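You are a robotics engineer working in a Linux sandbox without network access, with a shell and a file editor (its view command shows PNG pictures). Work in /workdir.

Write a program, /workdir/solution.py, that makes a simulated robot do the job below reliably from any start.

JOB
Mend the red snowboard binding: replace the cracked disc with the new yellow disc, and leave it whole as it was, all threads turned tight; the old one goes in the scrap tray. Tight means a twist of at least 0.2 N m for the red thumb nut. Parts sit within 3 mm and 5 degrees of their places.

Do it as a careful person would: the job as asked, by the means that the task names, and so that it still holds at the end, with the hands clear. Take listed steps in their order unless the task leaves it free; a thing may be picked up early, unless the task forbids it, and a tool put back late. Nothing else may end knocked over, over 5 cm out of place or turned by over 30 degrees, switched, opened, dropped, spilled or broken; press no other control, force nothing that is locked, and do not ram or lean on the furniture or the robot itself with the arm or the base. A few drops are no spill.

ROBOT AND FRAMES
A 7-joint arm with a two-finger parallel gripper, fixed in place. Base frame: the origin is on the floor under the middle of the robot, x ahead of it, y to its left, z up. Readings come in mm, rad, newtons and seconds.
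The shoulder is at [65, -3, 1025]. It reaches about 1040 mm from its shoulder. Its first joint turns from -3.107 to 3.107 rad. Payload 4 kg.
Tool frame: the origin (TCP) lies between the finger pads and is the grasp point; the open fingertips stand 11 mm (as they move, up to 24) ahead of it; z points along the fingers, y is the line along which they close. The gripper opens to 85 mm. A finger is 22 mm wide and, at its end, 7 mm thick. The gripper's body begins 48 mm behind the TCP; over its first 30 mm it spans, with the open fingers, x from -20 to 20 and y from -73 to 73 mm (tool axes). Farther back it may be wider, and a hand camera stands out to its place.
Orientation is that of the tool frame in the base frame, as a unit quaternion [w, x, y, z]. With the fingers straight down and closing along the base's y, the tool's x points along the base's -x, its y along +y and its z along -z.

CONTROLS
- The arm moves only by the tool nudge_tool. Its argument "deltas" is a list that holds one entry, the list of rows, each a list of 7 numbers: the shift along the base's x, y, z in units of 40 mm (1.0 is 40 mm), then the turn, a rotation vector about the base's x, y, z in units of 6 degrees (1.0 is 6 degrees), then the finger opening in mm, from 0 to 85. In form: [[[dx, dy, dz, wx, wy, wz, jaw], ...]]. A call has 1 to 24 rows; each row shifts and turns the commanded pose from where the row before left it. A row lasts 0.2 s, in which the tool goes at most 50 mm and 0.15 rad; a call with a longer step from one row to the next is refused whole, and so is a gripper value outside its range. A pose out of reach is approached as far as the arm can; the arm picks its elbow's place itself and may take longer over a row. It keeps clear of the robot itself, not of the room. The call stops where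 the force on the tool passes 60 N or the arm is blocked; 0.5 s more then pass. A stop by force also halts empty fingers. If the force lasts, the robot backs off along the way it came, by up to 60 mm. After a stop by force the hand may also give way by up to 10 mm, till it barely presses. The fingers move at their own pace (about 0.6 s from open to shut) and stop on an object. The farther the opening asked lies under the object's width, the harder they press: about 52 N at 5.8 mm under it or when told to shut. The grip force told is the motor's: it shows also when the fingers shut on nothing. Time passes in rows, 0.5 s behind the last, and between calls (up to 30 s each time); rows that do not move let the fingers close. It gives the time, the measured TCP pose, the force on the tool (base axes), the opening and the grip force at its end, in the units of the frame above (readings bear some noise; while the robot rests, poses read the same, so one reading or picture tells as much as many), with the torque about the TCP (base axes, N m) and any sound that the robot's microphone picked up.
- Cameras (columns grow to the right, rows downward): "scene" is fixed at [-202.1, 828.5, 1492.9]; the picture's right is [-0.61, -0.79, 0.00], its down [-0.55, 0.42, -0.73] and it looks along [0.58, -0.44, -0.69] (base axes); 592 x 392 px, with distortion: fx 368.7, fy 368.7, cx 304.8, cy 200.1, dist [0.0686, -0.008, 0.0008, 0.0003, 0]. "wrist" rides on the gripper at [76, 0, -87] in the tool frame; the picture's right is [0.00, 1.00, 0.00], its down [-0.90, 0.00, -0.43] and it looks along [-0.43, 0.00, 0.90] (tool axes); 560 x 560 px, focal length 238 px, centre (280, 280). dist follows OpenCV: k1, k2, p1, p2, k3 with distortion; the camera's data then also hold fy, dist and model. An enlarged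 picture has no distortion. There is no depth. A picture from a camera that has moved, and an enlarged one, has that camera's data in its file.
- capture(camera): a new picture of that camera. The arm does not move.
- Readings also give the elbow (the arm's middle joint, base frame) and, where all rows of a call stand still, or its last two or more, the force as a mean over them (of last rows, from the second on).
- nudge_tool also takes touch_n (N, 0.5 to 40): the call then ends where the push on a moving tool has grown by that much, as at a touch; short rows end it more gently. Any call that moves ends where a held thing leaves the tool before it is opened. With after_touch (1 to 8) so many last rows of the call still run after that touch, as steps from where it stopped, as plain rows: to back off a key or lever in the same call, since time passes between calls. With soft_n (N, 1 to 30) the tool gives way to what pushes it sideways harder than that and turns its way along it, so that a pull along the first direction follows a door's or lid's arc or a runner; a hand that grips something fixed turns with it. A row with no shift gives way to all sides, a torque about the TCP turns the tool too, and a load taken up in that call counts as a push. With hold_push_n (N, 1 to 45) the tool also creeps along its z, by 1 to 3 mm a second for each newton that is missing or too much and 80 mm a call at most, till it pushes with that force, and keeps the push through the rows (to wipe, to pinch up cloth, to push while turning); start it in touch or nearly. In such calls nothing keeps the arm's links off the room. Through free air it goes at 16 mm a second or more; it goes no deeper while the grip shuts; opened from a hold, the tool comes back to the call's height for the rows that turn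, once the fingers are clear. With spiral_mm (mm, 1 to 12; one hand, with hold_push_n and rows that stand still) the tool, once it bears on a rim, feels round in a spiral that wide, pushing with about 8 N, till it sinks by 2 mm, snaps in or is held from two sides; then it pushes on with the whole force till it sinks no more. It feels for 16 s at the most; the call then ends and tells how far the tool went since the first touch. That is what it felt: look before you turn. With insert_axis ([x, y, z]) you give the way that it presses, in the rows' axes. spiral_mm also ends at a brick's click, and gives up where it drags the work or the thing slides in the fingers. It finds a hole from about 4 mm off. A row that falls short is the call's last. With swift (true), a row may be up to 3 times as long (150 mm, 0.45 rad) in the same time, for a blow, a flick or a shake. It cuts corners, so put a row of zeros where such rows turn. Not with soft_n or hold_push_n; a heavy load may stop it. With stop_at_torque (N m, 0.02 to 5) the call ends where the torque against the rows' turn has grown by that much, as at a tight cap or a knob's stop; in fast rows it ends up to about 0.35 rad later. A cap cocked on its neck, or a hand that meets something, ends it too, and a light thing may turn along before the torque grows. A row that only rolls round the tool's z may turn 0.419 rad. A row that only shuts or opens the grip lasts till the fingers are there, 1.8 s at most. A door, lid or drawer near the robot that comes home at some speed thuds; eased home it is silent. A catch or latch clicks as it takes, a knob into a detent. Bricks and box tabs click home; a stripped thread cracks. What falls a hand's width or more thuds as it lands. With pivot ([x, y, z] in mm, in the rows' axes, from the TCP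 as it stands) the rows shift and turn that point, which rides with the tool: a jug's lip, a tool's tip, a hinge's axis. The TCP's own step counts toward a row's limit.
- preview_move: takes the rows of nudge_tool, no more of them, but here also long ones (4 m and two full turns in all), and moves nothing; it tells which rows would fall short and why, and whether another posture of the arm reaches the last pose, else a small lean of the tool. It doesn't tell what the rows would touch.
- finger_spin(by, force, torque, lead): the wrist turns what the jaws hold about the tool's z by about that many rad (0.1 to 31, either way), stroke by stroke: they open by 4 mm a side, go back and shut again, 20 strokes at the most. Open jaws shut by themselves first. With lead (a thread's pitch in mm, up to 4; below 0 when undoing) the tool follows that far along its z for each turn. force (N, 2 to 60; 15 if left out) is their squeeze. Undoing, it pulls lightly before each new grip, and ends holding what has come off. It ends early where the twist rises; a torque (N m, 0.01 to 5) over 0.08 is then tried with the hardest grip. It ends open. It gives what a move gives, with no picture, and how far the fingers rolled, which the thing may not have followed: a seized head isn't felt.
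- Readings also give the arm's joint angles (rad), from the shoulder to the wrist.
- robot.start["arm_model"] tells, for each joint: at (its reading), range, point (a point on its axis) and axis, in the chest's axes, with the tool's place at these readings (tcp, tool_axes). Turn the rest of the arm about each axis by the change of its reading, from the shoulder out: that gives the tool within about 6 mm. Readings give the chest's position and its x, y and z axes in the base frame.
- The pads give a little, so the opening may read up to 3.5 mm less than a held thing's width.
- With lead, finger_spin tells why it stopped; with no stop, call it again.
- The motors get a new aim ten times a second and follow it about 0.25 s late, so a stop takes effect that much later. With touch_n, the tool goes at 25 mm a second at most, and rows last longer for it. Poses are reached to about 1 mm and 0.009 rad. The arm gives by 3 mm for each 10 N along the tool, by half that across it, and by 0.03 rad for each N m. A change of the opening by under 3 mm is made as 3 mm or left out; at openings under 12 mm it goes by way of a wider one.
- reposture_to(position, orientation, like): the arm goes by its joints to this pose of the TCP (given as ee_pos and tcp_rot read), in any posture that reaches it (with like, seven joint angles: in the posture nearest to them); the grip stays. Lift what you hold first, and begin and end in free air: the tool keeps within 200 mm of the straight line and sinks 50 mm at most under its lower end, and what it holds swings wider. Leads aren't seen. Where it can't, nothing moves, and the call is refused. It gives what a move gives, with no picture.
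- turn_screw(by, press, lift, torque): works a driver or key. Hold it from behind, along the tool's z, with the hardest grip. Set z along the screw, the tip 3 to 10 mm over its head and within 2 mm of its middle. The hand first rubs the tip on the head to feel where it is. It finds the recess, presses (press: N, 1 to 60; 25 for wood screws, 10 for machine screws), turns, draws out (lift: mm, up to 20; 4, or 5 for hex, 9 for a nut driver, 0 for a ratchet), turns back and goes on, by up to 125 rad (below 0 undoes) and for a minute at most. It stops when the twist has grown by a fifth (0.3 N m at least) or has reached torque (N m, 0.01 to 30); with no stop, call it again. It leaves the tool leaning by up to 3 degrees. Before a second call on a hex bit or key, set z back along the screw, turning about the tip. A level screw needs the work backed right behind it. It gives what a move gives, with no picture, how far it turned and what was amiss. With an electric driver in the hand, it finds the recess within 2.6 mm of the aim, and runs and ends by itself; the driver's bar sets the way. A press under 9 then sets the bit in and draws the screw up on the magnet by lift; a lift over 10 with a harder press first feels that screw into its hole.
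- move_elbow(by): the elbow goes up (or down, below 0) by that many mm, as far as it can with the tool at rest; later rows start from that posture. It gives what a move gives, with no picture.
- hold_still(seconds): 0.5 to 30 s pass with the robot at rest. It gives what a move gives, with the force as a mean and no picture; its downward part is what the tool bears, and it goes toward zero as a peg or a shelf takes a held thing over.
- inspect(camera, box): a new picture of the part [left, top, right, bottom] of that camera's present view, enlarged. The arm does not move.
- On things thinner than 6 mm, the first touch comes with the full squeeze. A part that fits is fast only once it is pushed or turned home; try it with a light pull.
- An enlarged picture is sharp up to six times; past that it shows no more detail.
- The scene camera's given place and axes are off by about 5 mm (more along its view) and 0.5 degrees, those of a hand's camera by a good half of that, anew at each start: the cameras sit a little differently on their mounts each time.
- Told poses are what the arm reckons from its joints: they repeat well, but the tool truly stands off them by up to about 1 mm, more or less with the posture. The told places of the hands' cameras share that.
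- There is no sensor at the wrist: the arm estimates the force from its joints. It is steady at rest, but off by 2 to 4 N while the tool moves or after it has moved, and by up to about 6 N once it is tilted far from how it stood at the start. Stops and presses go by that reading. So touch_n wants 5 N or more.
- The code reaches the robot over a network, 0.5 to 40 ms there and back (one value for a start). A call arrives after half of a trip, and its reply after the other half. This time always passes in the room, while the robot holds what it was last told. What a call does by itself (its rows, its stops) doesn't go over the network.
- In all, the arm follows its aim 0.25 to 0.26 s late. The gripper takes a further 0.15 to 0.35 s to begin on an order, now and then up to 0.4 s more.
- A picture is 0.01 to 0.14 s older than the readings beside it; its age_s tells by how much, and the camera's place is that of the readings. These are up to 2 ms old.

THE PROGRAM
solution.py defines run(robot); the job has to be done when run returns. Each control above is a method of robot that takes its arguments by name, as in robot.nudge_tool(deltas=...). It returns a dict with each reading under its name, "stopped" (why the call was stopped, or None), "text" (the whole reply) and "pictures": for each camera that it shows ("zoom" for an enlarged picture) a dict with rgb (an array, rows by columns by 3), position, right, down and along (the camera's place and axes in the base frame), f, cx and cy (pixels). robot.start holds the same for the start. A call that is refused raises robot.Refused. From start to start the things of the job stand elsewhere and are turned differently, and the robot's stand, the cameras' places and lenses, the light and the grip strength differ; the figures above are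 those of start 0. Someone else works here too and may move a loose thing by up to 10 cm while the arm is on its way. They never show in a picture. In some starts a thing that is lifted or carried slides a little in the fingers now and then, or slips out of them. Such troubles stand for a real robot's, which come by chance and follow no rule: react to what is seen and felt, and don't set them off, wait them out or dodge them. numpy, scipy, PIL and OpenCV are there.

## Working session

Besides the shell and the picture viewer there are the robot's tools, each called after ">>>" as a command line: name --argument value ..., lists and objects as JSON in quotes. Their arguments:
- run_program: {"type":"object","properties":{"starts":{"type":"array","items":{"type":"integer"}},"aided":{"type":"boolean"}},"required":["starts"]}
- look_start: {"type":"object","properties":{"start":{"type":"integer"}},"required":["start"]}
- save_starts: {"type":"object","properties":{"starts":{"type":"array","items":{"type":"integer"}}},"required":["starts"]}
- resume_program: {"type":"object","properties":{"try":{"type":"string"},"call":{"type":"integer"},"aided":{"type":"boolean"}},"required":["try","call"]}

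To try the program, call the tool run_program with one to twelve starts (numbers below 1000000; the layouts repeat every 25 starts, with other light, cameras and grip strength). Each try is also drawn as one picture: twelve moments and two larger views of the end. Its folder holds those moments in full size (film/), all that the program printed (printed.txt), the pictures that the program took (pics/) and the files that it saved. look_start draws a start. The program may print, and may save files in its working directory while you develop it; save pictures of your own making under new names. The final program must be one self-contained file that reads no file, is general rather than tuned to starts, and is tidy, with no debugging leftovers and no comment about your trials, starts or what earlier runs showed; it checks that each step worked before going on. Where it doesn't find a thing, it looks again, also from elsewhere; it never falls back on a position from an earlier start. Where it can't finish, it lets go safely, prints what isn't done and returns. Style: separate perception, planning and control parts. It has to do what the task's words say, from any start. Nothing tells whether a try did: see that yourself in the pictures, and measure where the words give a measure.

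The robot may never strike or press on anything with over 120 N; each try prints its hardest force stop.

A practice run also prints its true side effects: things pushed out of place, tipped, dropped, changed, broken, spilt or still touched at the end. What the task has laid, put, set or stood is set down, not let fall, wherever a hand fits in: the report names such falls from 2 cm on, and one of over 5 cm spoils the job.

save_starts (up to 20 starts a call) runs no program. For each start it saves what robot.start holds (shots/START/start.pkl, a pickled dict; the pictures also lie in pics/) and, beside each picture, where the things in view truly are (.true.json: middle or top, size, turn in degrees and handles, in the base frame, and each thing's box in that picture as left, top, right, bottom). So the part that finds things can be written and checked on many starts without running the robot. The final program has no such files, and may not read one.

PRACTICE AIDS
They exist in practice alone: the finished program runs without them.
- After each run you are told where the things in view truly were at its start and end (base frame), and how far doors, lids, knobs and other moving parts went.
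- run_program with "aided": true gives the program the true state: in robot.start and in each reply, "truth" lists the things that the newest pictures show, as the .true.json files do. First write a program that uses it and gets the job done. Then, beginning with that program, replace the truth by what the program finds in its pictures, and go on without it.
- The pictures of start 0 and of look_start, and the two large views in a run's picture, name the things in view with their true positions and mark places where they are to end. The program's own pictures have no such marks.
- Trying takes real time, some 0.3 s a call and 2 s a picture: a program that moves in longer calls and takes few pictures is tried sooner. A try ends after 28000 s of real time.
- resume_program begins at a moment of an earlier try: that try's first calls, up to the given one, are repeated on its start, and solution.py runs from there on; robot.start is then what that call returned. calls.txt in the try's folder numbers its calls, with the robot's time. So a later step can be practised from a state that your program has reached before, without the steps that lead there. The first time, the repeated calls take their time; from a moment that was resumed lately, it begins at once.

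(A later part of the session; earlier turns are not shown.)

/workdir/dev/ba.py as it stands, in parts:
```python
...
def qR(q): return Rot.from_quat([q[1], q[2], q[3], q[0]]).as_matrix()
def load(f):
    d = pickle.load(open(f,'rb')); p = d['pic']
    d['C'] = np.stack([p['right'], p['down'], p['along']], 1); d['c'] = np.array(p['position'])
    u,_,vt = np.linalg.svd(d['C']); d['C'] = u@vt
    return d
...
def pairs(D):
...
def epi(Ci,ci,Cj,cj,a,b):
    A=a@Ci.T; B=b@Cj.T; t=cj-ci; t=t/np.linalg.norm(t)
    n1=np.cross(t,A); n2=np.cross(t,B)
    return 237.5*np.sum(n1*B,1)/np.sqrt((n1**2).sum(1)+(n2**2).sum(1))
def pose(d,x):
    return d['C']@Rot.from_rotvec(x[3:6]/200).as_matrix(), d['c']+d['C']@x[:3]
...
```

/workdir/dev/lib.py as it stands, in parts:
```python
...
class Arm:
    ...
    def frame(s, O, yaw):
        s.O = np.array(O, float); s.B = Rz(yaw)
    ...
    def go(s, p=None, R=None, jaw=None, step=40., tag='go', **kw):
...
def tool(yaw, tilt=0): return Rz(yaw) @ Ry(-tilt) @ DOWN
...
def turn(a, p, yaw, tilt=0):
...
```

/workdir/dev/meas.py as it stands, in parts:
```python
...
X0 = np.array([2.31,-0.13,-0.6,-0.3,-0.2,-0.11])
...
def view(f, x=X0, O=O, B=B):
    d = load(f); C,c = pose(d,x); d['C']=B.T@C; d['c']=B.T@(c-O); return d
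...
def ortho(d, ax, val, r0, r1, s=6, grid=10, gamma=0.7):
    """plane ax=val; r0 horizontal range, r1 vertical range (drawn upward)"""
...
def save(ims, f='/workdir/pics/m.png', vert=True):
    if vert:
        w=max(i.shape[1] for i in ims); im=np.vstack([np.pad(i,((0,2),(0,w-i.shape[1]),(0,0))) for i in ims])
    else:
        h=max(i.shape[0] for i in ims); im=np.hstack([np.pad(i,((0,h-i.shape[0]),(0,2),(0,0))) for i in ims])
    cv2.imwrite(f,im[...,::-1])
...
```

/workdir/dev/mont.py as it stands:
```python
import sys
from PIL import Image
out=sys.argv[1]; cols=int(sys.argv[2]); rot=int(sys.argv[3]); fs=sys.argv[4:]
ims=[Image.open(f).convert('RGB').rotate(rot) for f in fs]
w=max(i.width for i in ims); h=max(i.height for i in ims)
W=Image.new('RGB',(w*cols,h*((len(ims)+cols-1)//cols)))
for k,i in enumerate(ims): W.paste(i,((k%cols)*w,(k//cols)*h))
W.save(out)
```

```bash
cd /workdir/runs/010_start0; head -30 printed.txt | cut -c1-190; python3 ../../dev/mont.py /workdir/pics/m.png 3 180 stud2.png d2z.png base2.png
```

```text
[420.0] go p=[ 72.1  26.9 803.5] e=[   0.1   -0.1 -180. ] F=[-1.8 -0.7  0.8] T=[ 0.08 -0.16  0.09] w=24.8 g=52.2 j7=-0.068 stopped in row 1: the force on the tool changed by as much as was a
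   T red thumb nut [-25.5   0.  794. ] {'size': [25.0, 24.0, 10.0], 'yaw': -45.0, 'tilt': 0, 'foot_top_z': [789.0, 799.0]}
[425.3] fine p=[-24.8   0.8 815.3] e=[   0.1   -0.  -180. ] F=[ 0.4 -0.6  0.9] T=[ 0.04 -0.05 -0.07] w=37.4 g=0.1 j7=-0.038 
[426.0] fine p=[-25.7  -0.5 814.8] e=[   0.1   -0.1 -180. ] F=[-0.4 -0.5  0.3] T=[ 0.02 -0.11 -0.08] w=37.4 g=0.2 j7=-0.037 
[427.0] fine p=[-25.5  -0.1 815.7] e=[ -0.    0.3 179.7] F=[-0.6 -1.8  0.7] T=[ 0.12 -0.18 -0.13] w=37.4 g=0.1 j7=-0.042 
[427.8] fine p=[-25.7   0.1 814.1] e=[   0.1   -0.4 -179.8] F=[-1.7 -1.1  1.2] T=[ 0.04 -0.28 -0.16] w=37.4 g=0.1 j7=-0.035 
[428.5] fine p=[-25.7  -0.1 815.7] e=[  -0.     0.3 -180. ] F=[-0.9 -1.8  0.8] T=[ 0.16 -0.16 -0.29] w=37.4 g=0.1 j7=-0.038 
[429.2] fine p=[-25.3   0.1 814.6] e=[ -0.    0.3 179.7] F=[-0.7 -1.7  0.6] T=[ 0.14 -0.1  -0.19] w=37.4 g=0.1 j7=-0.042 
None None [485.  386.1 902.6] None
None None [485.  386.1 902.6] None
None None [485.  386.1 902.6] None
[507.1] spin p=[-24.1   0.5 817.2] e=[ 0.   0.  20.1] F=[-0.7 -1.4  0.7] T=[ 0.21 -0.06 -0.06] w=37.4 g=0.1 j7=2.843 mean force: [0.52, -1.47, 0.64] | fingers rolled: -16.057 | strokes: 6
[576.9] spin p=[-24.5   0.6 819.4] e=[-1.   0.4 20.3] F=[-1.4 -1.1  0.7] T=[ 0.1  -0.27 -0.14] w=37.4 g=0.0 j7=2.833 mean force: [-0.23, -1.81, 0.61] | fingers rolled: -12.566 | strokes: 5
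[628.2] spin p=[-24.1   0.5 825. ] e=[-0.5 -0.1 20.5] F=[-0.3 -2.   0.7] T=[ 0.11  0.01 -0.18] w=24.8 g=51.6 j7=2.85 fingers rolled: -9.425 | strokes: 4 | stopped: it has come off its thread
[639.0] go p=[ 73.  -27.2 802. ] e=[  -0.1    0.1 -179.8] F=[-0.8 -3.   1.4] T=[ 0.28 -0.03 -0.03] w=23.8 g=51.7 j7=0.005 stopped in row 1: the force on the tool changed by as much as was as
   T red thumb nut [ 71.4 -30.4 782. ] {'size': [25.0, 24.0, 10.0], 'yaw': 115.0, 'tilt': 0, 'foot_top_z': [777.0, 787.0]}
[658.5] go p=[-36.6  39.7 930.5] e=[  0.1 -34.5 -40.2] F=[ 0.6 -2.   0. ] T=[ 0.33 -0.02 -0.16] w=85.3 g=0.0 j7=1.216 
[663.0] go p=[  0.4  -0.1 900.1] e=[  -0.1   -0.2 -179.7] F=[-0.4 -1.6  0. ] T=[ 0.25 -0.03 -0.01] w=85.3 g=0.0 j7=-0.045 
[663.9] go p=[  0.1   0.8 831. ] e=[  -0.1    0.  -179.8] F=[ 0.3  0.1 -0.3] T=[-0.06 -0.13  0.  ] w=47.9 g=0.2 j7=-0.065 
[664.6] go p=[ -0.3  -0.6 803.7] e=[ -0.1   0.  179.7] F=[-0.8 -0.2  1.4] T=[-0.08 -0.11 -0.02] w=47.9 g=0.0 j7=-0.077 
[666.7] grip p=[ -0.3  -0.6 804.1] e=[ -0.1   0.1 179.7] F=[-0.7 -0.4  1.4] T=[-0.06 -0.09 -0.02] w=29.9 g=51.3 j7=-0.077 mean force: [-0.33, -0.77, 1.42]
[668.9] go p=[  0.3  -0.4 830.5] e=[ -0.1   0.1 179.7] F=[-0.6 -1.1  0.5] T=[ 0.22 -0.13 -0.08] w=29.9 g=51.7 j7=-0.07 
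[669.8] go p=[  0.1   0.6 879.7] e=[ -0.1   0.  179.7] F=[-1.3 -1.3 -0.9] T=[ 0.07 -0.2  -0.17] w=29.9 g=52.2 j7=-0.059 
   T cracked disc [  0.   0. 857.] {'size': [88.0, 88.0, 16.0], 'yaw': -45.0, 'tilt': 0, 'foot_top_z': [848.0, 865.0]}
[673.1] go p=[-75.1 399.2 879.7] e=[   0.4    0.1 -180. ] F=[-0.8 -1.2 -1. ] T=[ 0.01 -0.04 -0.07] w=29.9 g=51.6 j7=-0.791 
[674.2] go p=[-74.6 400.4 789.3] e=[   0.2    0.2 -179.8] F=[-1.8 -1.   1.1] T=[ 0.1  -0.33  0.06] w=29.9 g=51.9 j7=-0.805 
[675.8] go p=[-75.  400.3 775.6] e=[   0.     0.1 -179.8] F=[-1.6 -0.6  0.8] T=[ 0.01 -0.28  0.18] w=29.9 g=52.0 j7=-0.803 stopped in row 1: the force on the tool changed by as much as was a
[677.5] grip p=[-75.  400.3 775.7] e=[   0.     0.1 -179.8] F=[-1.4 -0.6  0.7] T=[-0.01 -0.3   0.17] w=47.9 g=0.1 j7=-0.803 mean force: [-0.66, -1.4, 0.65]
[678.8] go p=[-75.2 399.9 900.3] e=[   0.     0.1 -179.8] F=[-0.3 -2.8 -0.1] T=[ 0.39  0.19 -0.11] w=47.9 g=0.0 j7=-0.78 
   T cracked disc [-75.  400.2 752. ] {'size': [88.0, 88.0, 16.0], 'yaw': -45.0, 'tilt': 0, 'foot_top_z': [744.0, 760.0]}
```

View /workdir/pics/m.png

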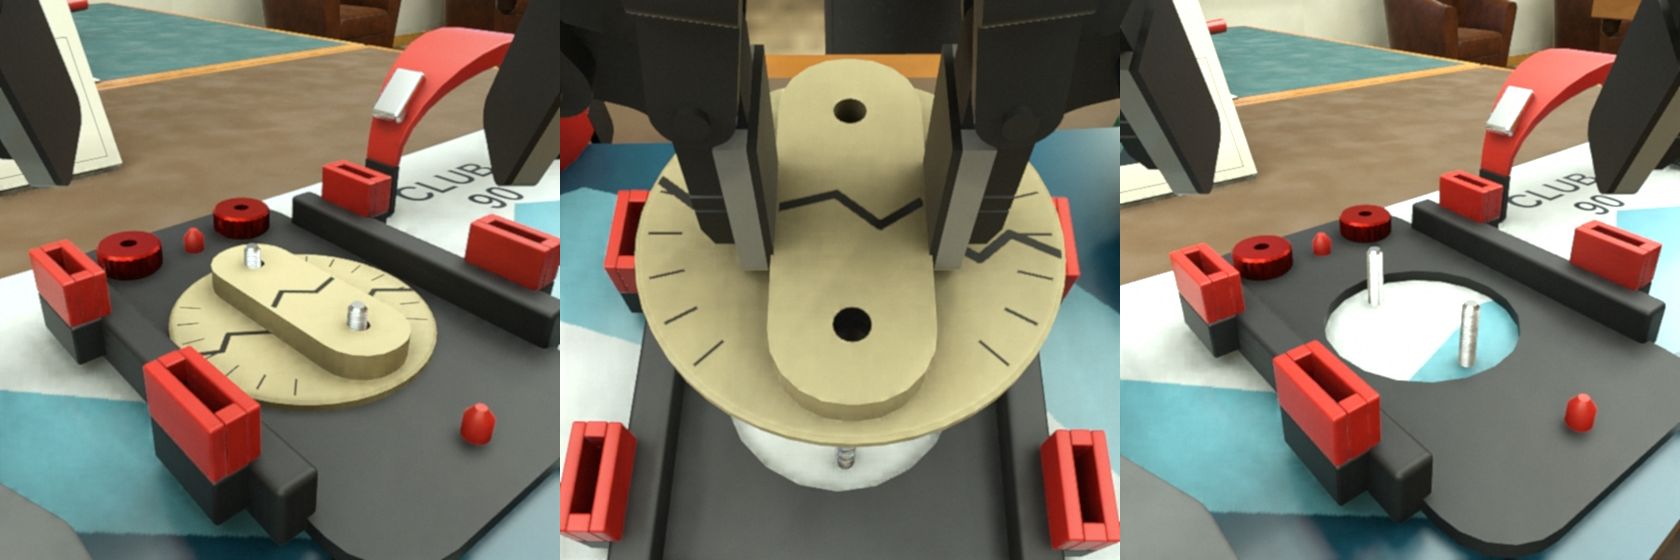

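```bash
cd /workdir
cat > /tmp/t.py <<'EOF'
import sys; sys.path.insert(0,'/workdir/dev')
from meas import *
fs=[f'runs/004_start0/v{k}.pkl' for k in range(14)]+sorted(glob.glob('runs/007_start0/[sh][tbp]*.pkl'))
D=[load(f) for f in fs]
A=np.vstack([np.c_[qR(d['q']),np.eye(3)] for d in D]); b=np.concatenate([d['c']-d['ee'] for d in D])
x=np.linalg.lstsq(A,b,rcond=None)[0]; print(x, (A@x-b).reshape(-1,3).std(0))
print(np.mean([qR(d['q']).T@d['C'] for d in D],0))
EOF
python3 /tmp/t.py
cat > dev/e1.py <<'EOF'
def run(robot):
    a = Arm(robot); a.quiet=True
    a.frame([449, 350, 0], 45)
    a.go([-50, 50, 1050], tool(-60)); turn(a,[0,0,950],180)
    def step(d, n=1, hold=0):
        rows=[list(a.B@np.array(d)/40/n)+[0,0,0,85]]*n+[[0,0,0,0,0,0,85]]*hold
        p0=a.p; a.last=robot.nudge_tool(deltas=[rows]); c=a.last['pictures']['wrist']['position'] if a.last.get('pictures') else None
        tot[:]+=d
        e = Rot.from_matrix(a.R @ tool(180).T).as_euler('xyz', degrees=True)
        print(d,n,hold,'err',np.round(a.p-tot,2),np.round(e,2),np.round(a.F,1), c)
    tot=np.array([0,0,950.])
    for d in [[0,0,0],[0,0,0],[0,0,-10],[0,0,0],[0,0,-10],[0,0,-1],[0,0,-1],[0,0,-.3],[0,0,-.3],[0,0,.3],[0,0,.3],[0,0,1],[0,0,10],[10,0,0],[.3,0,0],[.3,0,0],[-.3,0,0],[-.3,0,0],[0,.3,0],[0,.3,0],[0,-.3,0],[0,-.3,0]]:
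        step(d)
    for d in [[0,0,-10],[0,0,-10],[0,0,10],[0,0,10],[0,10,0],[0,-10,0]]: step(d,10,3)
EOF
cat dev/lib.py dev/e1.py > solution.py
```

```text
[ 76.306  -0.062 -86.818   0.043   0.685   1.123] [0.126 0.17  0.17 ]
[[-0.    -0.903 -0.43 ]
 [ 1.     0.    -0.   ]
 [ 0.    -0.43   0.903]]
```

>>> run_program --starts '[0]'

```text
start 0: the program ran to its end; ended at 41 s after 30 calls; force stops 0; side effects: none; picture: runs/011_start0/film.png
truly, at the start (base frame, mm): red baseplate middle [452.0, 353.0, 788.0], turned -45.0 degrees; yellow disc middle [465.0, 607.0, 748.0], turned -120.0 degrees; red-striped footbed middle [452.0, 353.0, 792.0], turned -45.0 degrees; red highback middle [497.0, 398.0, 849.0], turned -45.0 degrees; red strap middle [424.0, 325.0, 829.0], turned -45.0 degrees; cracked disc middle [449.0, 350.0, 781.0], turned -45.0 degrees; bind scrap top [113.0, 580.0, 744.0], turned -45.0 degrees; scrap tray middle [113.0, 580.0, 752.0], turned -45.0 degrees
truly, at the end (base frame, mm): red baseplate middle [452.0, 353.0, 788.0], turned -45.0 degrees; yellow disc middle [465.0, 607.0, 748.0], turned -120.0 degrees; red-striped footbed middle [452.0, 353.0, 792.0], turned -45.0 degrees; red highback middle [497.0, 398.0, 849.0], turned -45.0 degrees; red strap middle [424.0, 325.0, 829.0], turned -45.0 degrees; cracked disc middle [449.0, 350.0, 781.0], turned -45.0 degrees; bind scrap top [113.0, 580.0, 744.0], turned -45.0 degrees; blue strap middle [651.0, 99.0, 829.0], turned -45.0 degrees; blue highback middle [723.0, 172.0, 849.0], turned -45.0 degrees; blue-striped footbed middle [678.0, 127.0, 792.0], turned -45.0 degrees; blue baseplate middle [678.0, 127.0, 788.0], turned -45.0 degrees; green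 disc middle [675.0, 124.0, 781.0], turned -45.0 degrees; leaflet middle [618.0, 708.0, 873.0], turned -47.0 degrees
[0, 0, 0] 1 0 err [ 0.57 -0.57 -0.1 ] [-0.57  0.11  0.03] [-0.8  0.3  1.2] None
[0, 0, 0] 1 0 err [ 0.49 -0.49 -0.3 ] [-0.57  0.11  0.03] [-0.9  0.4  1.2] None
[0, 0, -10] 1 0 err [ 0.35 -0.64 -0.4 ] [-0.57  0.11  0.18] [-1.6 -0.5  0.8] None
[0, 0, 0] 1 0 err [ 0.14 -0.42  0.  ] [-0.57  0.11  0.03] [-1.6 -0.5  0.7] None
[0, 0, -10] 1 0 err [ 0.35 -0.64 -0.3 ] [-0.63  0.26  0.03] [-1.3 -0.9  0.3] None
[0, 0, -1] 1 0 err [ 0.35 -0.64 -0.1 ] [-0.57  0.11  0.03] [-0.8 -1.   0.2] None
[0, 0, -1] 1 0 err [ 0.42 -0.42 -0.3 ] [-0.57  0.11  0.03] [-0.9 -0.8  0.7] None
[0, 0, -0.3] 1 0 err [ 0.42 -0.42  0.1 ] [-0.57  0.11  0.03] [-0.9 -0.8  0.9] None
[0, 0, -0.3] 1 0 err [ 0.42 -0.42 -0.5 ] [-0.57  0.11  0.03] [-0.6 -0.5  0.5] None
[0, 0, 0.3] 1 0 err [ 0.35 -0.49  0.2 ] [-0.57  0.11  0.03] [-0.2 -0.2  0.4] None
[0, 0, 0.3] 1 0 err [ 0.49 -0.49  0.  ] [-0.57  0.11  0.03] [-0.2 -0.2  0.4] None
[0, 0, 1] 1 0 err [ 0.35 -0.49  0.  ] [-0.57  0.11  0.03] [-0.6 -0.7  0.5] None
[0, 0, 10] 1 0 err [ 0.14 -0.42  0.1 ] [-0.57  0.11  0.03] [-0.6  0.6  0.1] None
[10, 0, 0] 1 0 err [ 0.61 -0.71 -0.4 ] [-0.57  0.11  0.03] [-2.8 -0.1 -0.1] None
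[0.3, 0, 0] 1 0 err [-0.19 -0.64 -0.5 ] [-0.57  0.11  0.03] [-2.9  0.1  0.1] None
[0.3, 0, 0] 1 0 err [ 0.57 -0.57 -0.5 ] [-0.57  0.11  0.03] [-2.6  0.6  0.4] None
[-0.3, 0, 0] 1 0 err [ 0.8  -0.64 -0.6 ] [-0.57  0.11  0.03] [-2.6  0.6  0.4] None
[-0.3, 0, 0] 1 0 err [ 0.18 -0.71 -0.5 ] [-0.57  0.11  0.03] [-2.1  0.1  0.6] None
[0, 0.3, 0] 1 0 err [ 0.32 -1.01 -0.5 ] [-0.57  0.11  0.03] [-2.2  0.2  0.6] None
[0, 0.3, 0] 1 0 err [ 0.11 -0.25 -0.3 ] [-0.57  0.11  0.03] [-2.4  0.   0.5] None
[0, -0.3, 0] 1 0 err [ 0.18 -0.02 -0.1 ] [-0.57  0.11  0.03] [-2.4  0.   0.5] None
[0, -0.3, 0] 1 0 err [ 0.32 -0.85 -0.4 ] [-0.57  0.11  0.03] [-2.4  0.1  0.5] None
[0, 0, -10] 10 3 err [ 0.25 -0.92 -0.3 ] [-0.57  0.11  0.03] [-1.1 -0.6  0.9] None
[0, 0, -10] 10 3 err [ 0.61 -0.14 -0.5 ] [-0.57  0.11  0.03] [-1.6 -1.2  2.1] None
[0, 0, 10] 10 3 err [ 0.25 -0.49 -0.2 ] [-0.57  0.11  0.03] [-1.4 -0.3 -0.4] None
[0, 0, 10] 10 3 err [ 0.39 -0.49  0.1 ] [-0.57  0.11  0.03] [-2.5  0.8 -1.3] None
[0, 10, 0] 10 3 err [ 0.54 -1.02  0.2 ] [-0.57  0.11  0.03] [-1.2 -0.2  0.9] None
[0, -10, 0] 10 3 err [ 0.75 -0.14 -0.7 ] [-0.57  0.11  0.03] [-0.4  0.8 -0.1] None
```

```bash
cd /workdir
sed -i "s|    u,_,vt = np.linalg.svd|    d['c'] = d['c'] - [0.04,0.69,1.12]\n    u,_,vt = np.linalg.svd|" dev/ba.py
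cat > /tmp/t.py <<'EOF'
import sys; sys.path.insert(0,'/workdir/dev')
from meas import *
v=view('runs/007_start0/nut0.pkl'); print(v['c'])
w=view('runs/007_start0/fb0.pkl'); print(w['c'])
save([ortho(v,2,805,(-60,70),(-5,75),s=6)[:,:], ortho(v,2,777,(-95,105),(-5,75),s=6), ortho(w,2,806,(-95,105),(-42,42),s=6)])
EOF
python3 /tmp/t.py
```

```text
[ 84.711  -1.635 971.58 ]
[  97.859   -2.913 1008.661]
```

View /workdir/pics/m.png

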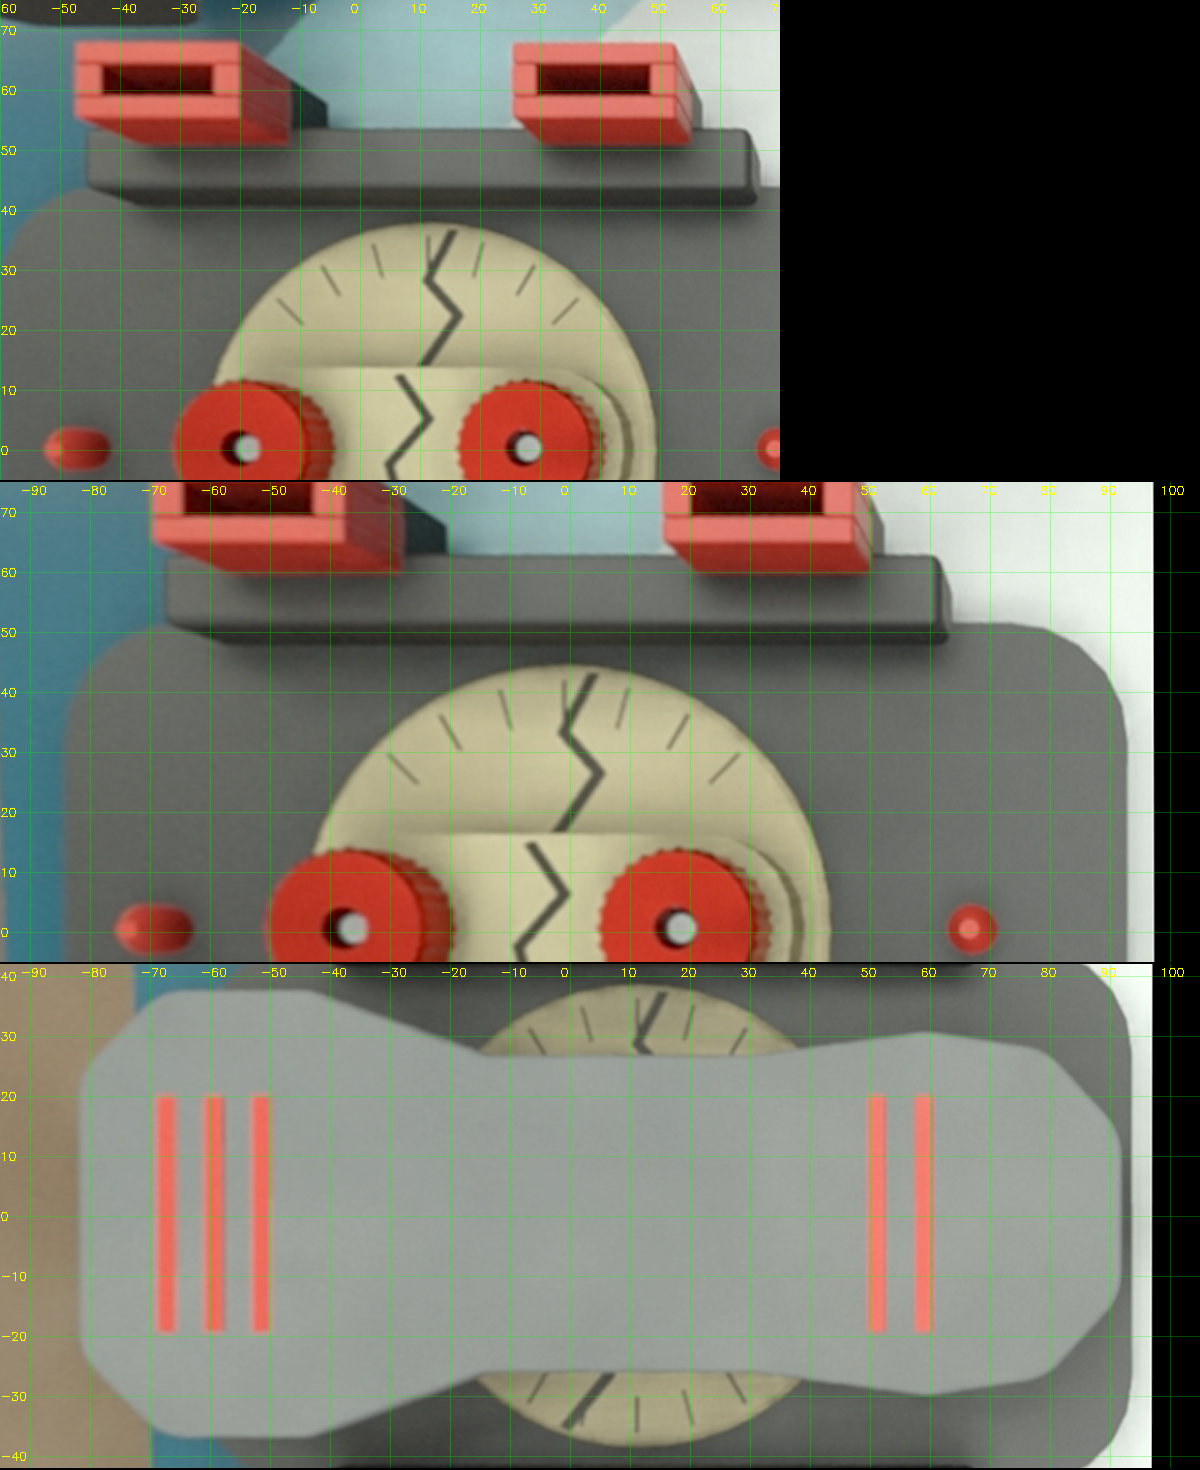

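```bash
cd /workdir; cat > /tmp/t.py <<'EOF'
import sys; sys.path.insert(0,'/workdir/dev')
from meas import *
D = [load(f'runs/004_start0/v{k}.pkl') for k in range(14)]
P = pairs(D)
def adj(a,x):
    q=a[:,:2]/a[:,2:]; q=q*(1+x[6]/200+x[7]/200*(q**2).sum(1,keepdims=True)); r=np.c_[q,np.ones(len(q))]; return r/np.linalg.norm(r,axis=1,keepdims=True)
def res(x):
    T=[pose(d,x) for d in D]
    return np.concatenate([epi(*T[i],*T[j],adj(a,x),adj(b,x)) for i,j,a,b in P])
for n in (6,7,8):
    s = least_squares(lambda x:res(np.r_[x,np.zeros(8-n)]), np.zeros(n), loss='cauchy', f_scale=.3)
    print(s.x, np.median(abs(s.fun))); print('  sd',np.sqrt(np.diag(np.linalg.inv(s.jac.T@s.jac)))*.3)
# zoom against full picture
for k in (1,5,9):
    a=D[k]['pic']; z=load(f'runs/004_start0/v{k}z.pkl')['pic']
    s=z['f']/a['f']; M=np.array([[s,0,z['cx']-.5-s*(a['cx']-.5)],[0,s,z['cy']-.5-s*(a['cy']-.5)]],np.float32)
    w=cv2.warpAffine(a['rgb'],M,(560,560),flags=cv2.INTER_CUBIC)
    g=lambda i:cv2.GaussianBlur(cv2.cvtColor(i,cv2.COLOR_RGB2GRAY).astype(np.float32),(0,0),2)
    W=np.eye(2,3,dtype=np.float32); _,W=cv2.findTransformECC(g(w),g(z['rgb']),W,cv2.MOTION_AFFINE)
    print(W.round(4).tolist(), W@[280,280,1]-280)
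EOF
python3 /tmp/t.py
```

```text
[ 2.297 -0.165 -0.979 -0.368 -0.213 -0.093] 0.19441563398968867
  sd [0.073 0.115 0.627 0.056 0.041 0.054]
[ 2.307 -0.341 -1.109 -0.443 -0.222 -0.085 -0.347] 0.1938944873409654
  sd [0.074 0.138 0.629 0.065 0.041 0.054 0.156]
[ 2.308 -0.322 -1.34  -0.432 -0.222 -0.086 -0.418 -0.102] 0.1927055553211597
  sd [0.074 0.143 0.776 0.069 0.041 0.054 0.21  0.202]
[[0.9984999895095825, -0.0005000000237487257, 0.6801000237464905], [-0.001500000013038516, 1.0032999515533447, -0.7113999724388123]] [ 0.114 -0.203]
[[1.0009000301361084, 0.0005000000237487257, -0.3635999858379364], [-0.0006000000284984708, 0.9980999827384949, 0.6147000193595886]] [ 0.029 -0.086]
[[0.9986000061035156, 9.999999747378752e-05, 0.4551999866962433], [0.000699999975040555, 1.0033999681472778, -1.4500999450683594]] [ 0.098 -0.305]
```

```bash
cd /workdir; cat > /tmp/t.py <<'EOF'
import sys; sys.path.insert(0,'/workdir/dev')
from meas import *
import meas
D = [load(f'runs/004_start0/v{k}.pkl') for k in range(14)]
P = pairs(D)
def res(x):
    T=[pose(d,x) for d in D]
    return np.concatenate([epi(*T[i],*T[j],a,b) for i,j,a,b in P])
s = least_squares(lambda x:res(np.r_[x[:2],-4,x[2:]]), np.zeros(5), loss='cauchy', f_scale=.3)
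X=np.r_[s.x[:2],-4,s.x[2:]]; print(X,np.median(abs(s.fun)))
np.save('dev/X0.npy',X)
a=view('runs/007_start0/hb2.pkl',X); b=view('runs/007_start0/strap1.pkl',X); c=view('runs/007_start0/hp1.pkl',X); d=view('runs/007_start0/hb0.pkl',X); e=view('runs/007_start0/strap0.pkl',X)
for v in (a,b,c,d,e): print(v['c'], v['C'][:,2])
f=view('runs/007_start0/fb3.pkl',X); g=view('runs/007_start0/hp2.pkl',X)
i1=ortho(b,0,59,(-235,-85),(765,860),s=5); i2=ortho(d,2,909,(60,125),(-50,50),s=5); 
i3=ortho(d,2,807,(20,115),(-70,70),s=5); i4=ortho(a,0,90,(-75,75),(790,915),s=5)
save([i1,i2],'/tmp/a.png',False); save([i4,i3],'/tmp/b.png',False)
save([cv2.imread(f)[...,::-1] for f in ('/tmp/a.png','/tmp/b.png')])
EOF
python3 /tmp/t.py; sed -i "s|^X0 = .*|X0 = np.load('/workdir/dev/X0.npy')|" dev/meas.py
```

```text
[ 2.436 -0.055 -4.    -0.33  -0.276  0.015] 0.19988994714349406
[-83.575 157.315 976.532] [ 0.613 -0.613 -0.498]
[ 190.081 -162.501 1035.948] [-0.564  0.004 -0.826]
[ 118.004 -159.463  996.648] [-0.782 -0.013 -0.623]
[ 178.992   -2.34  1080.174] [-0.427  0.004 -0.904]
[ 158.144 -162.771 1039.477] [-0.428  0.001 -0.904]
```

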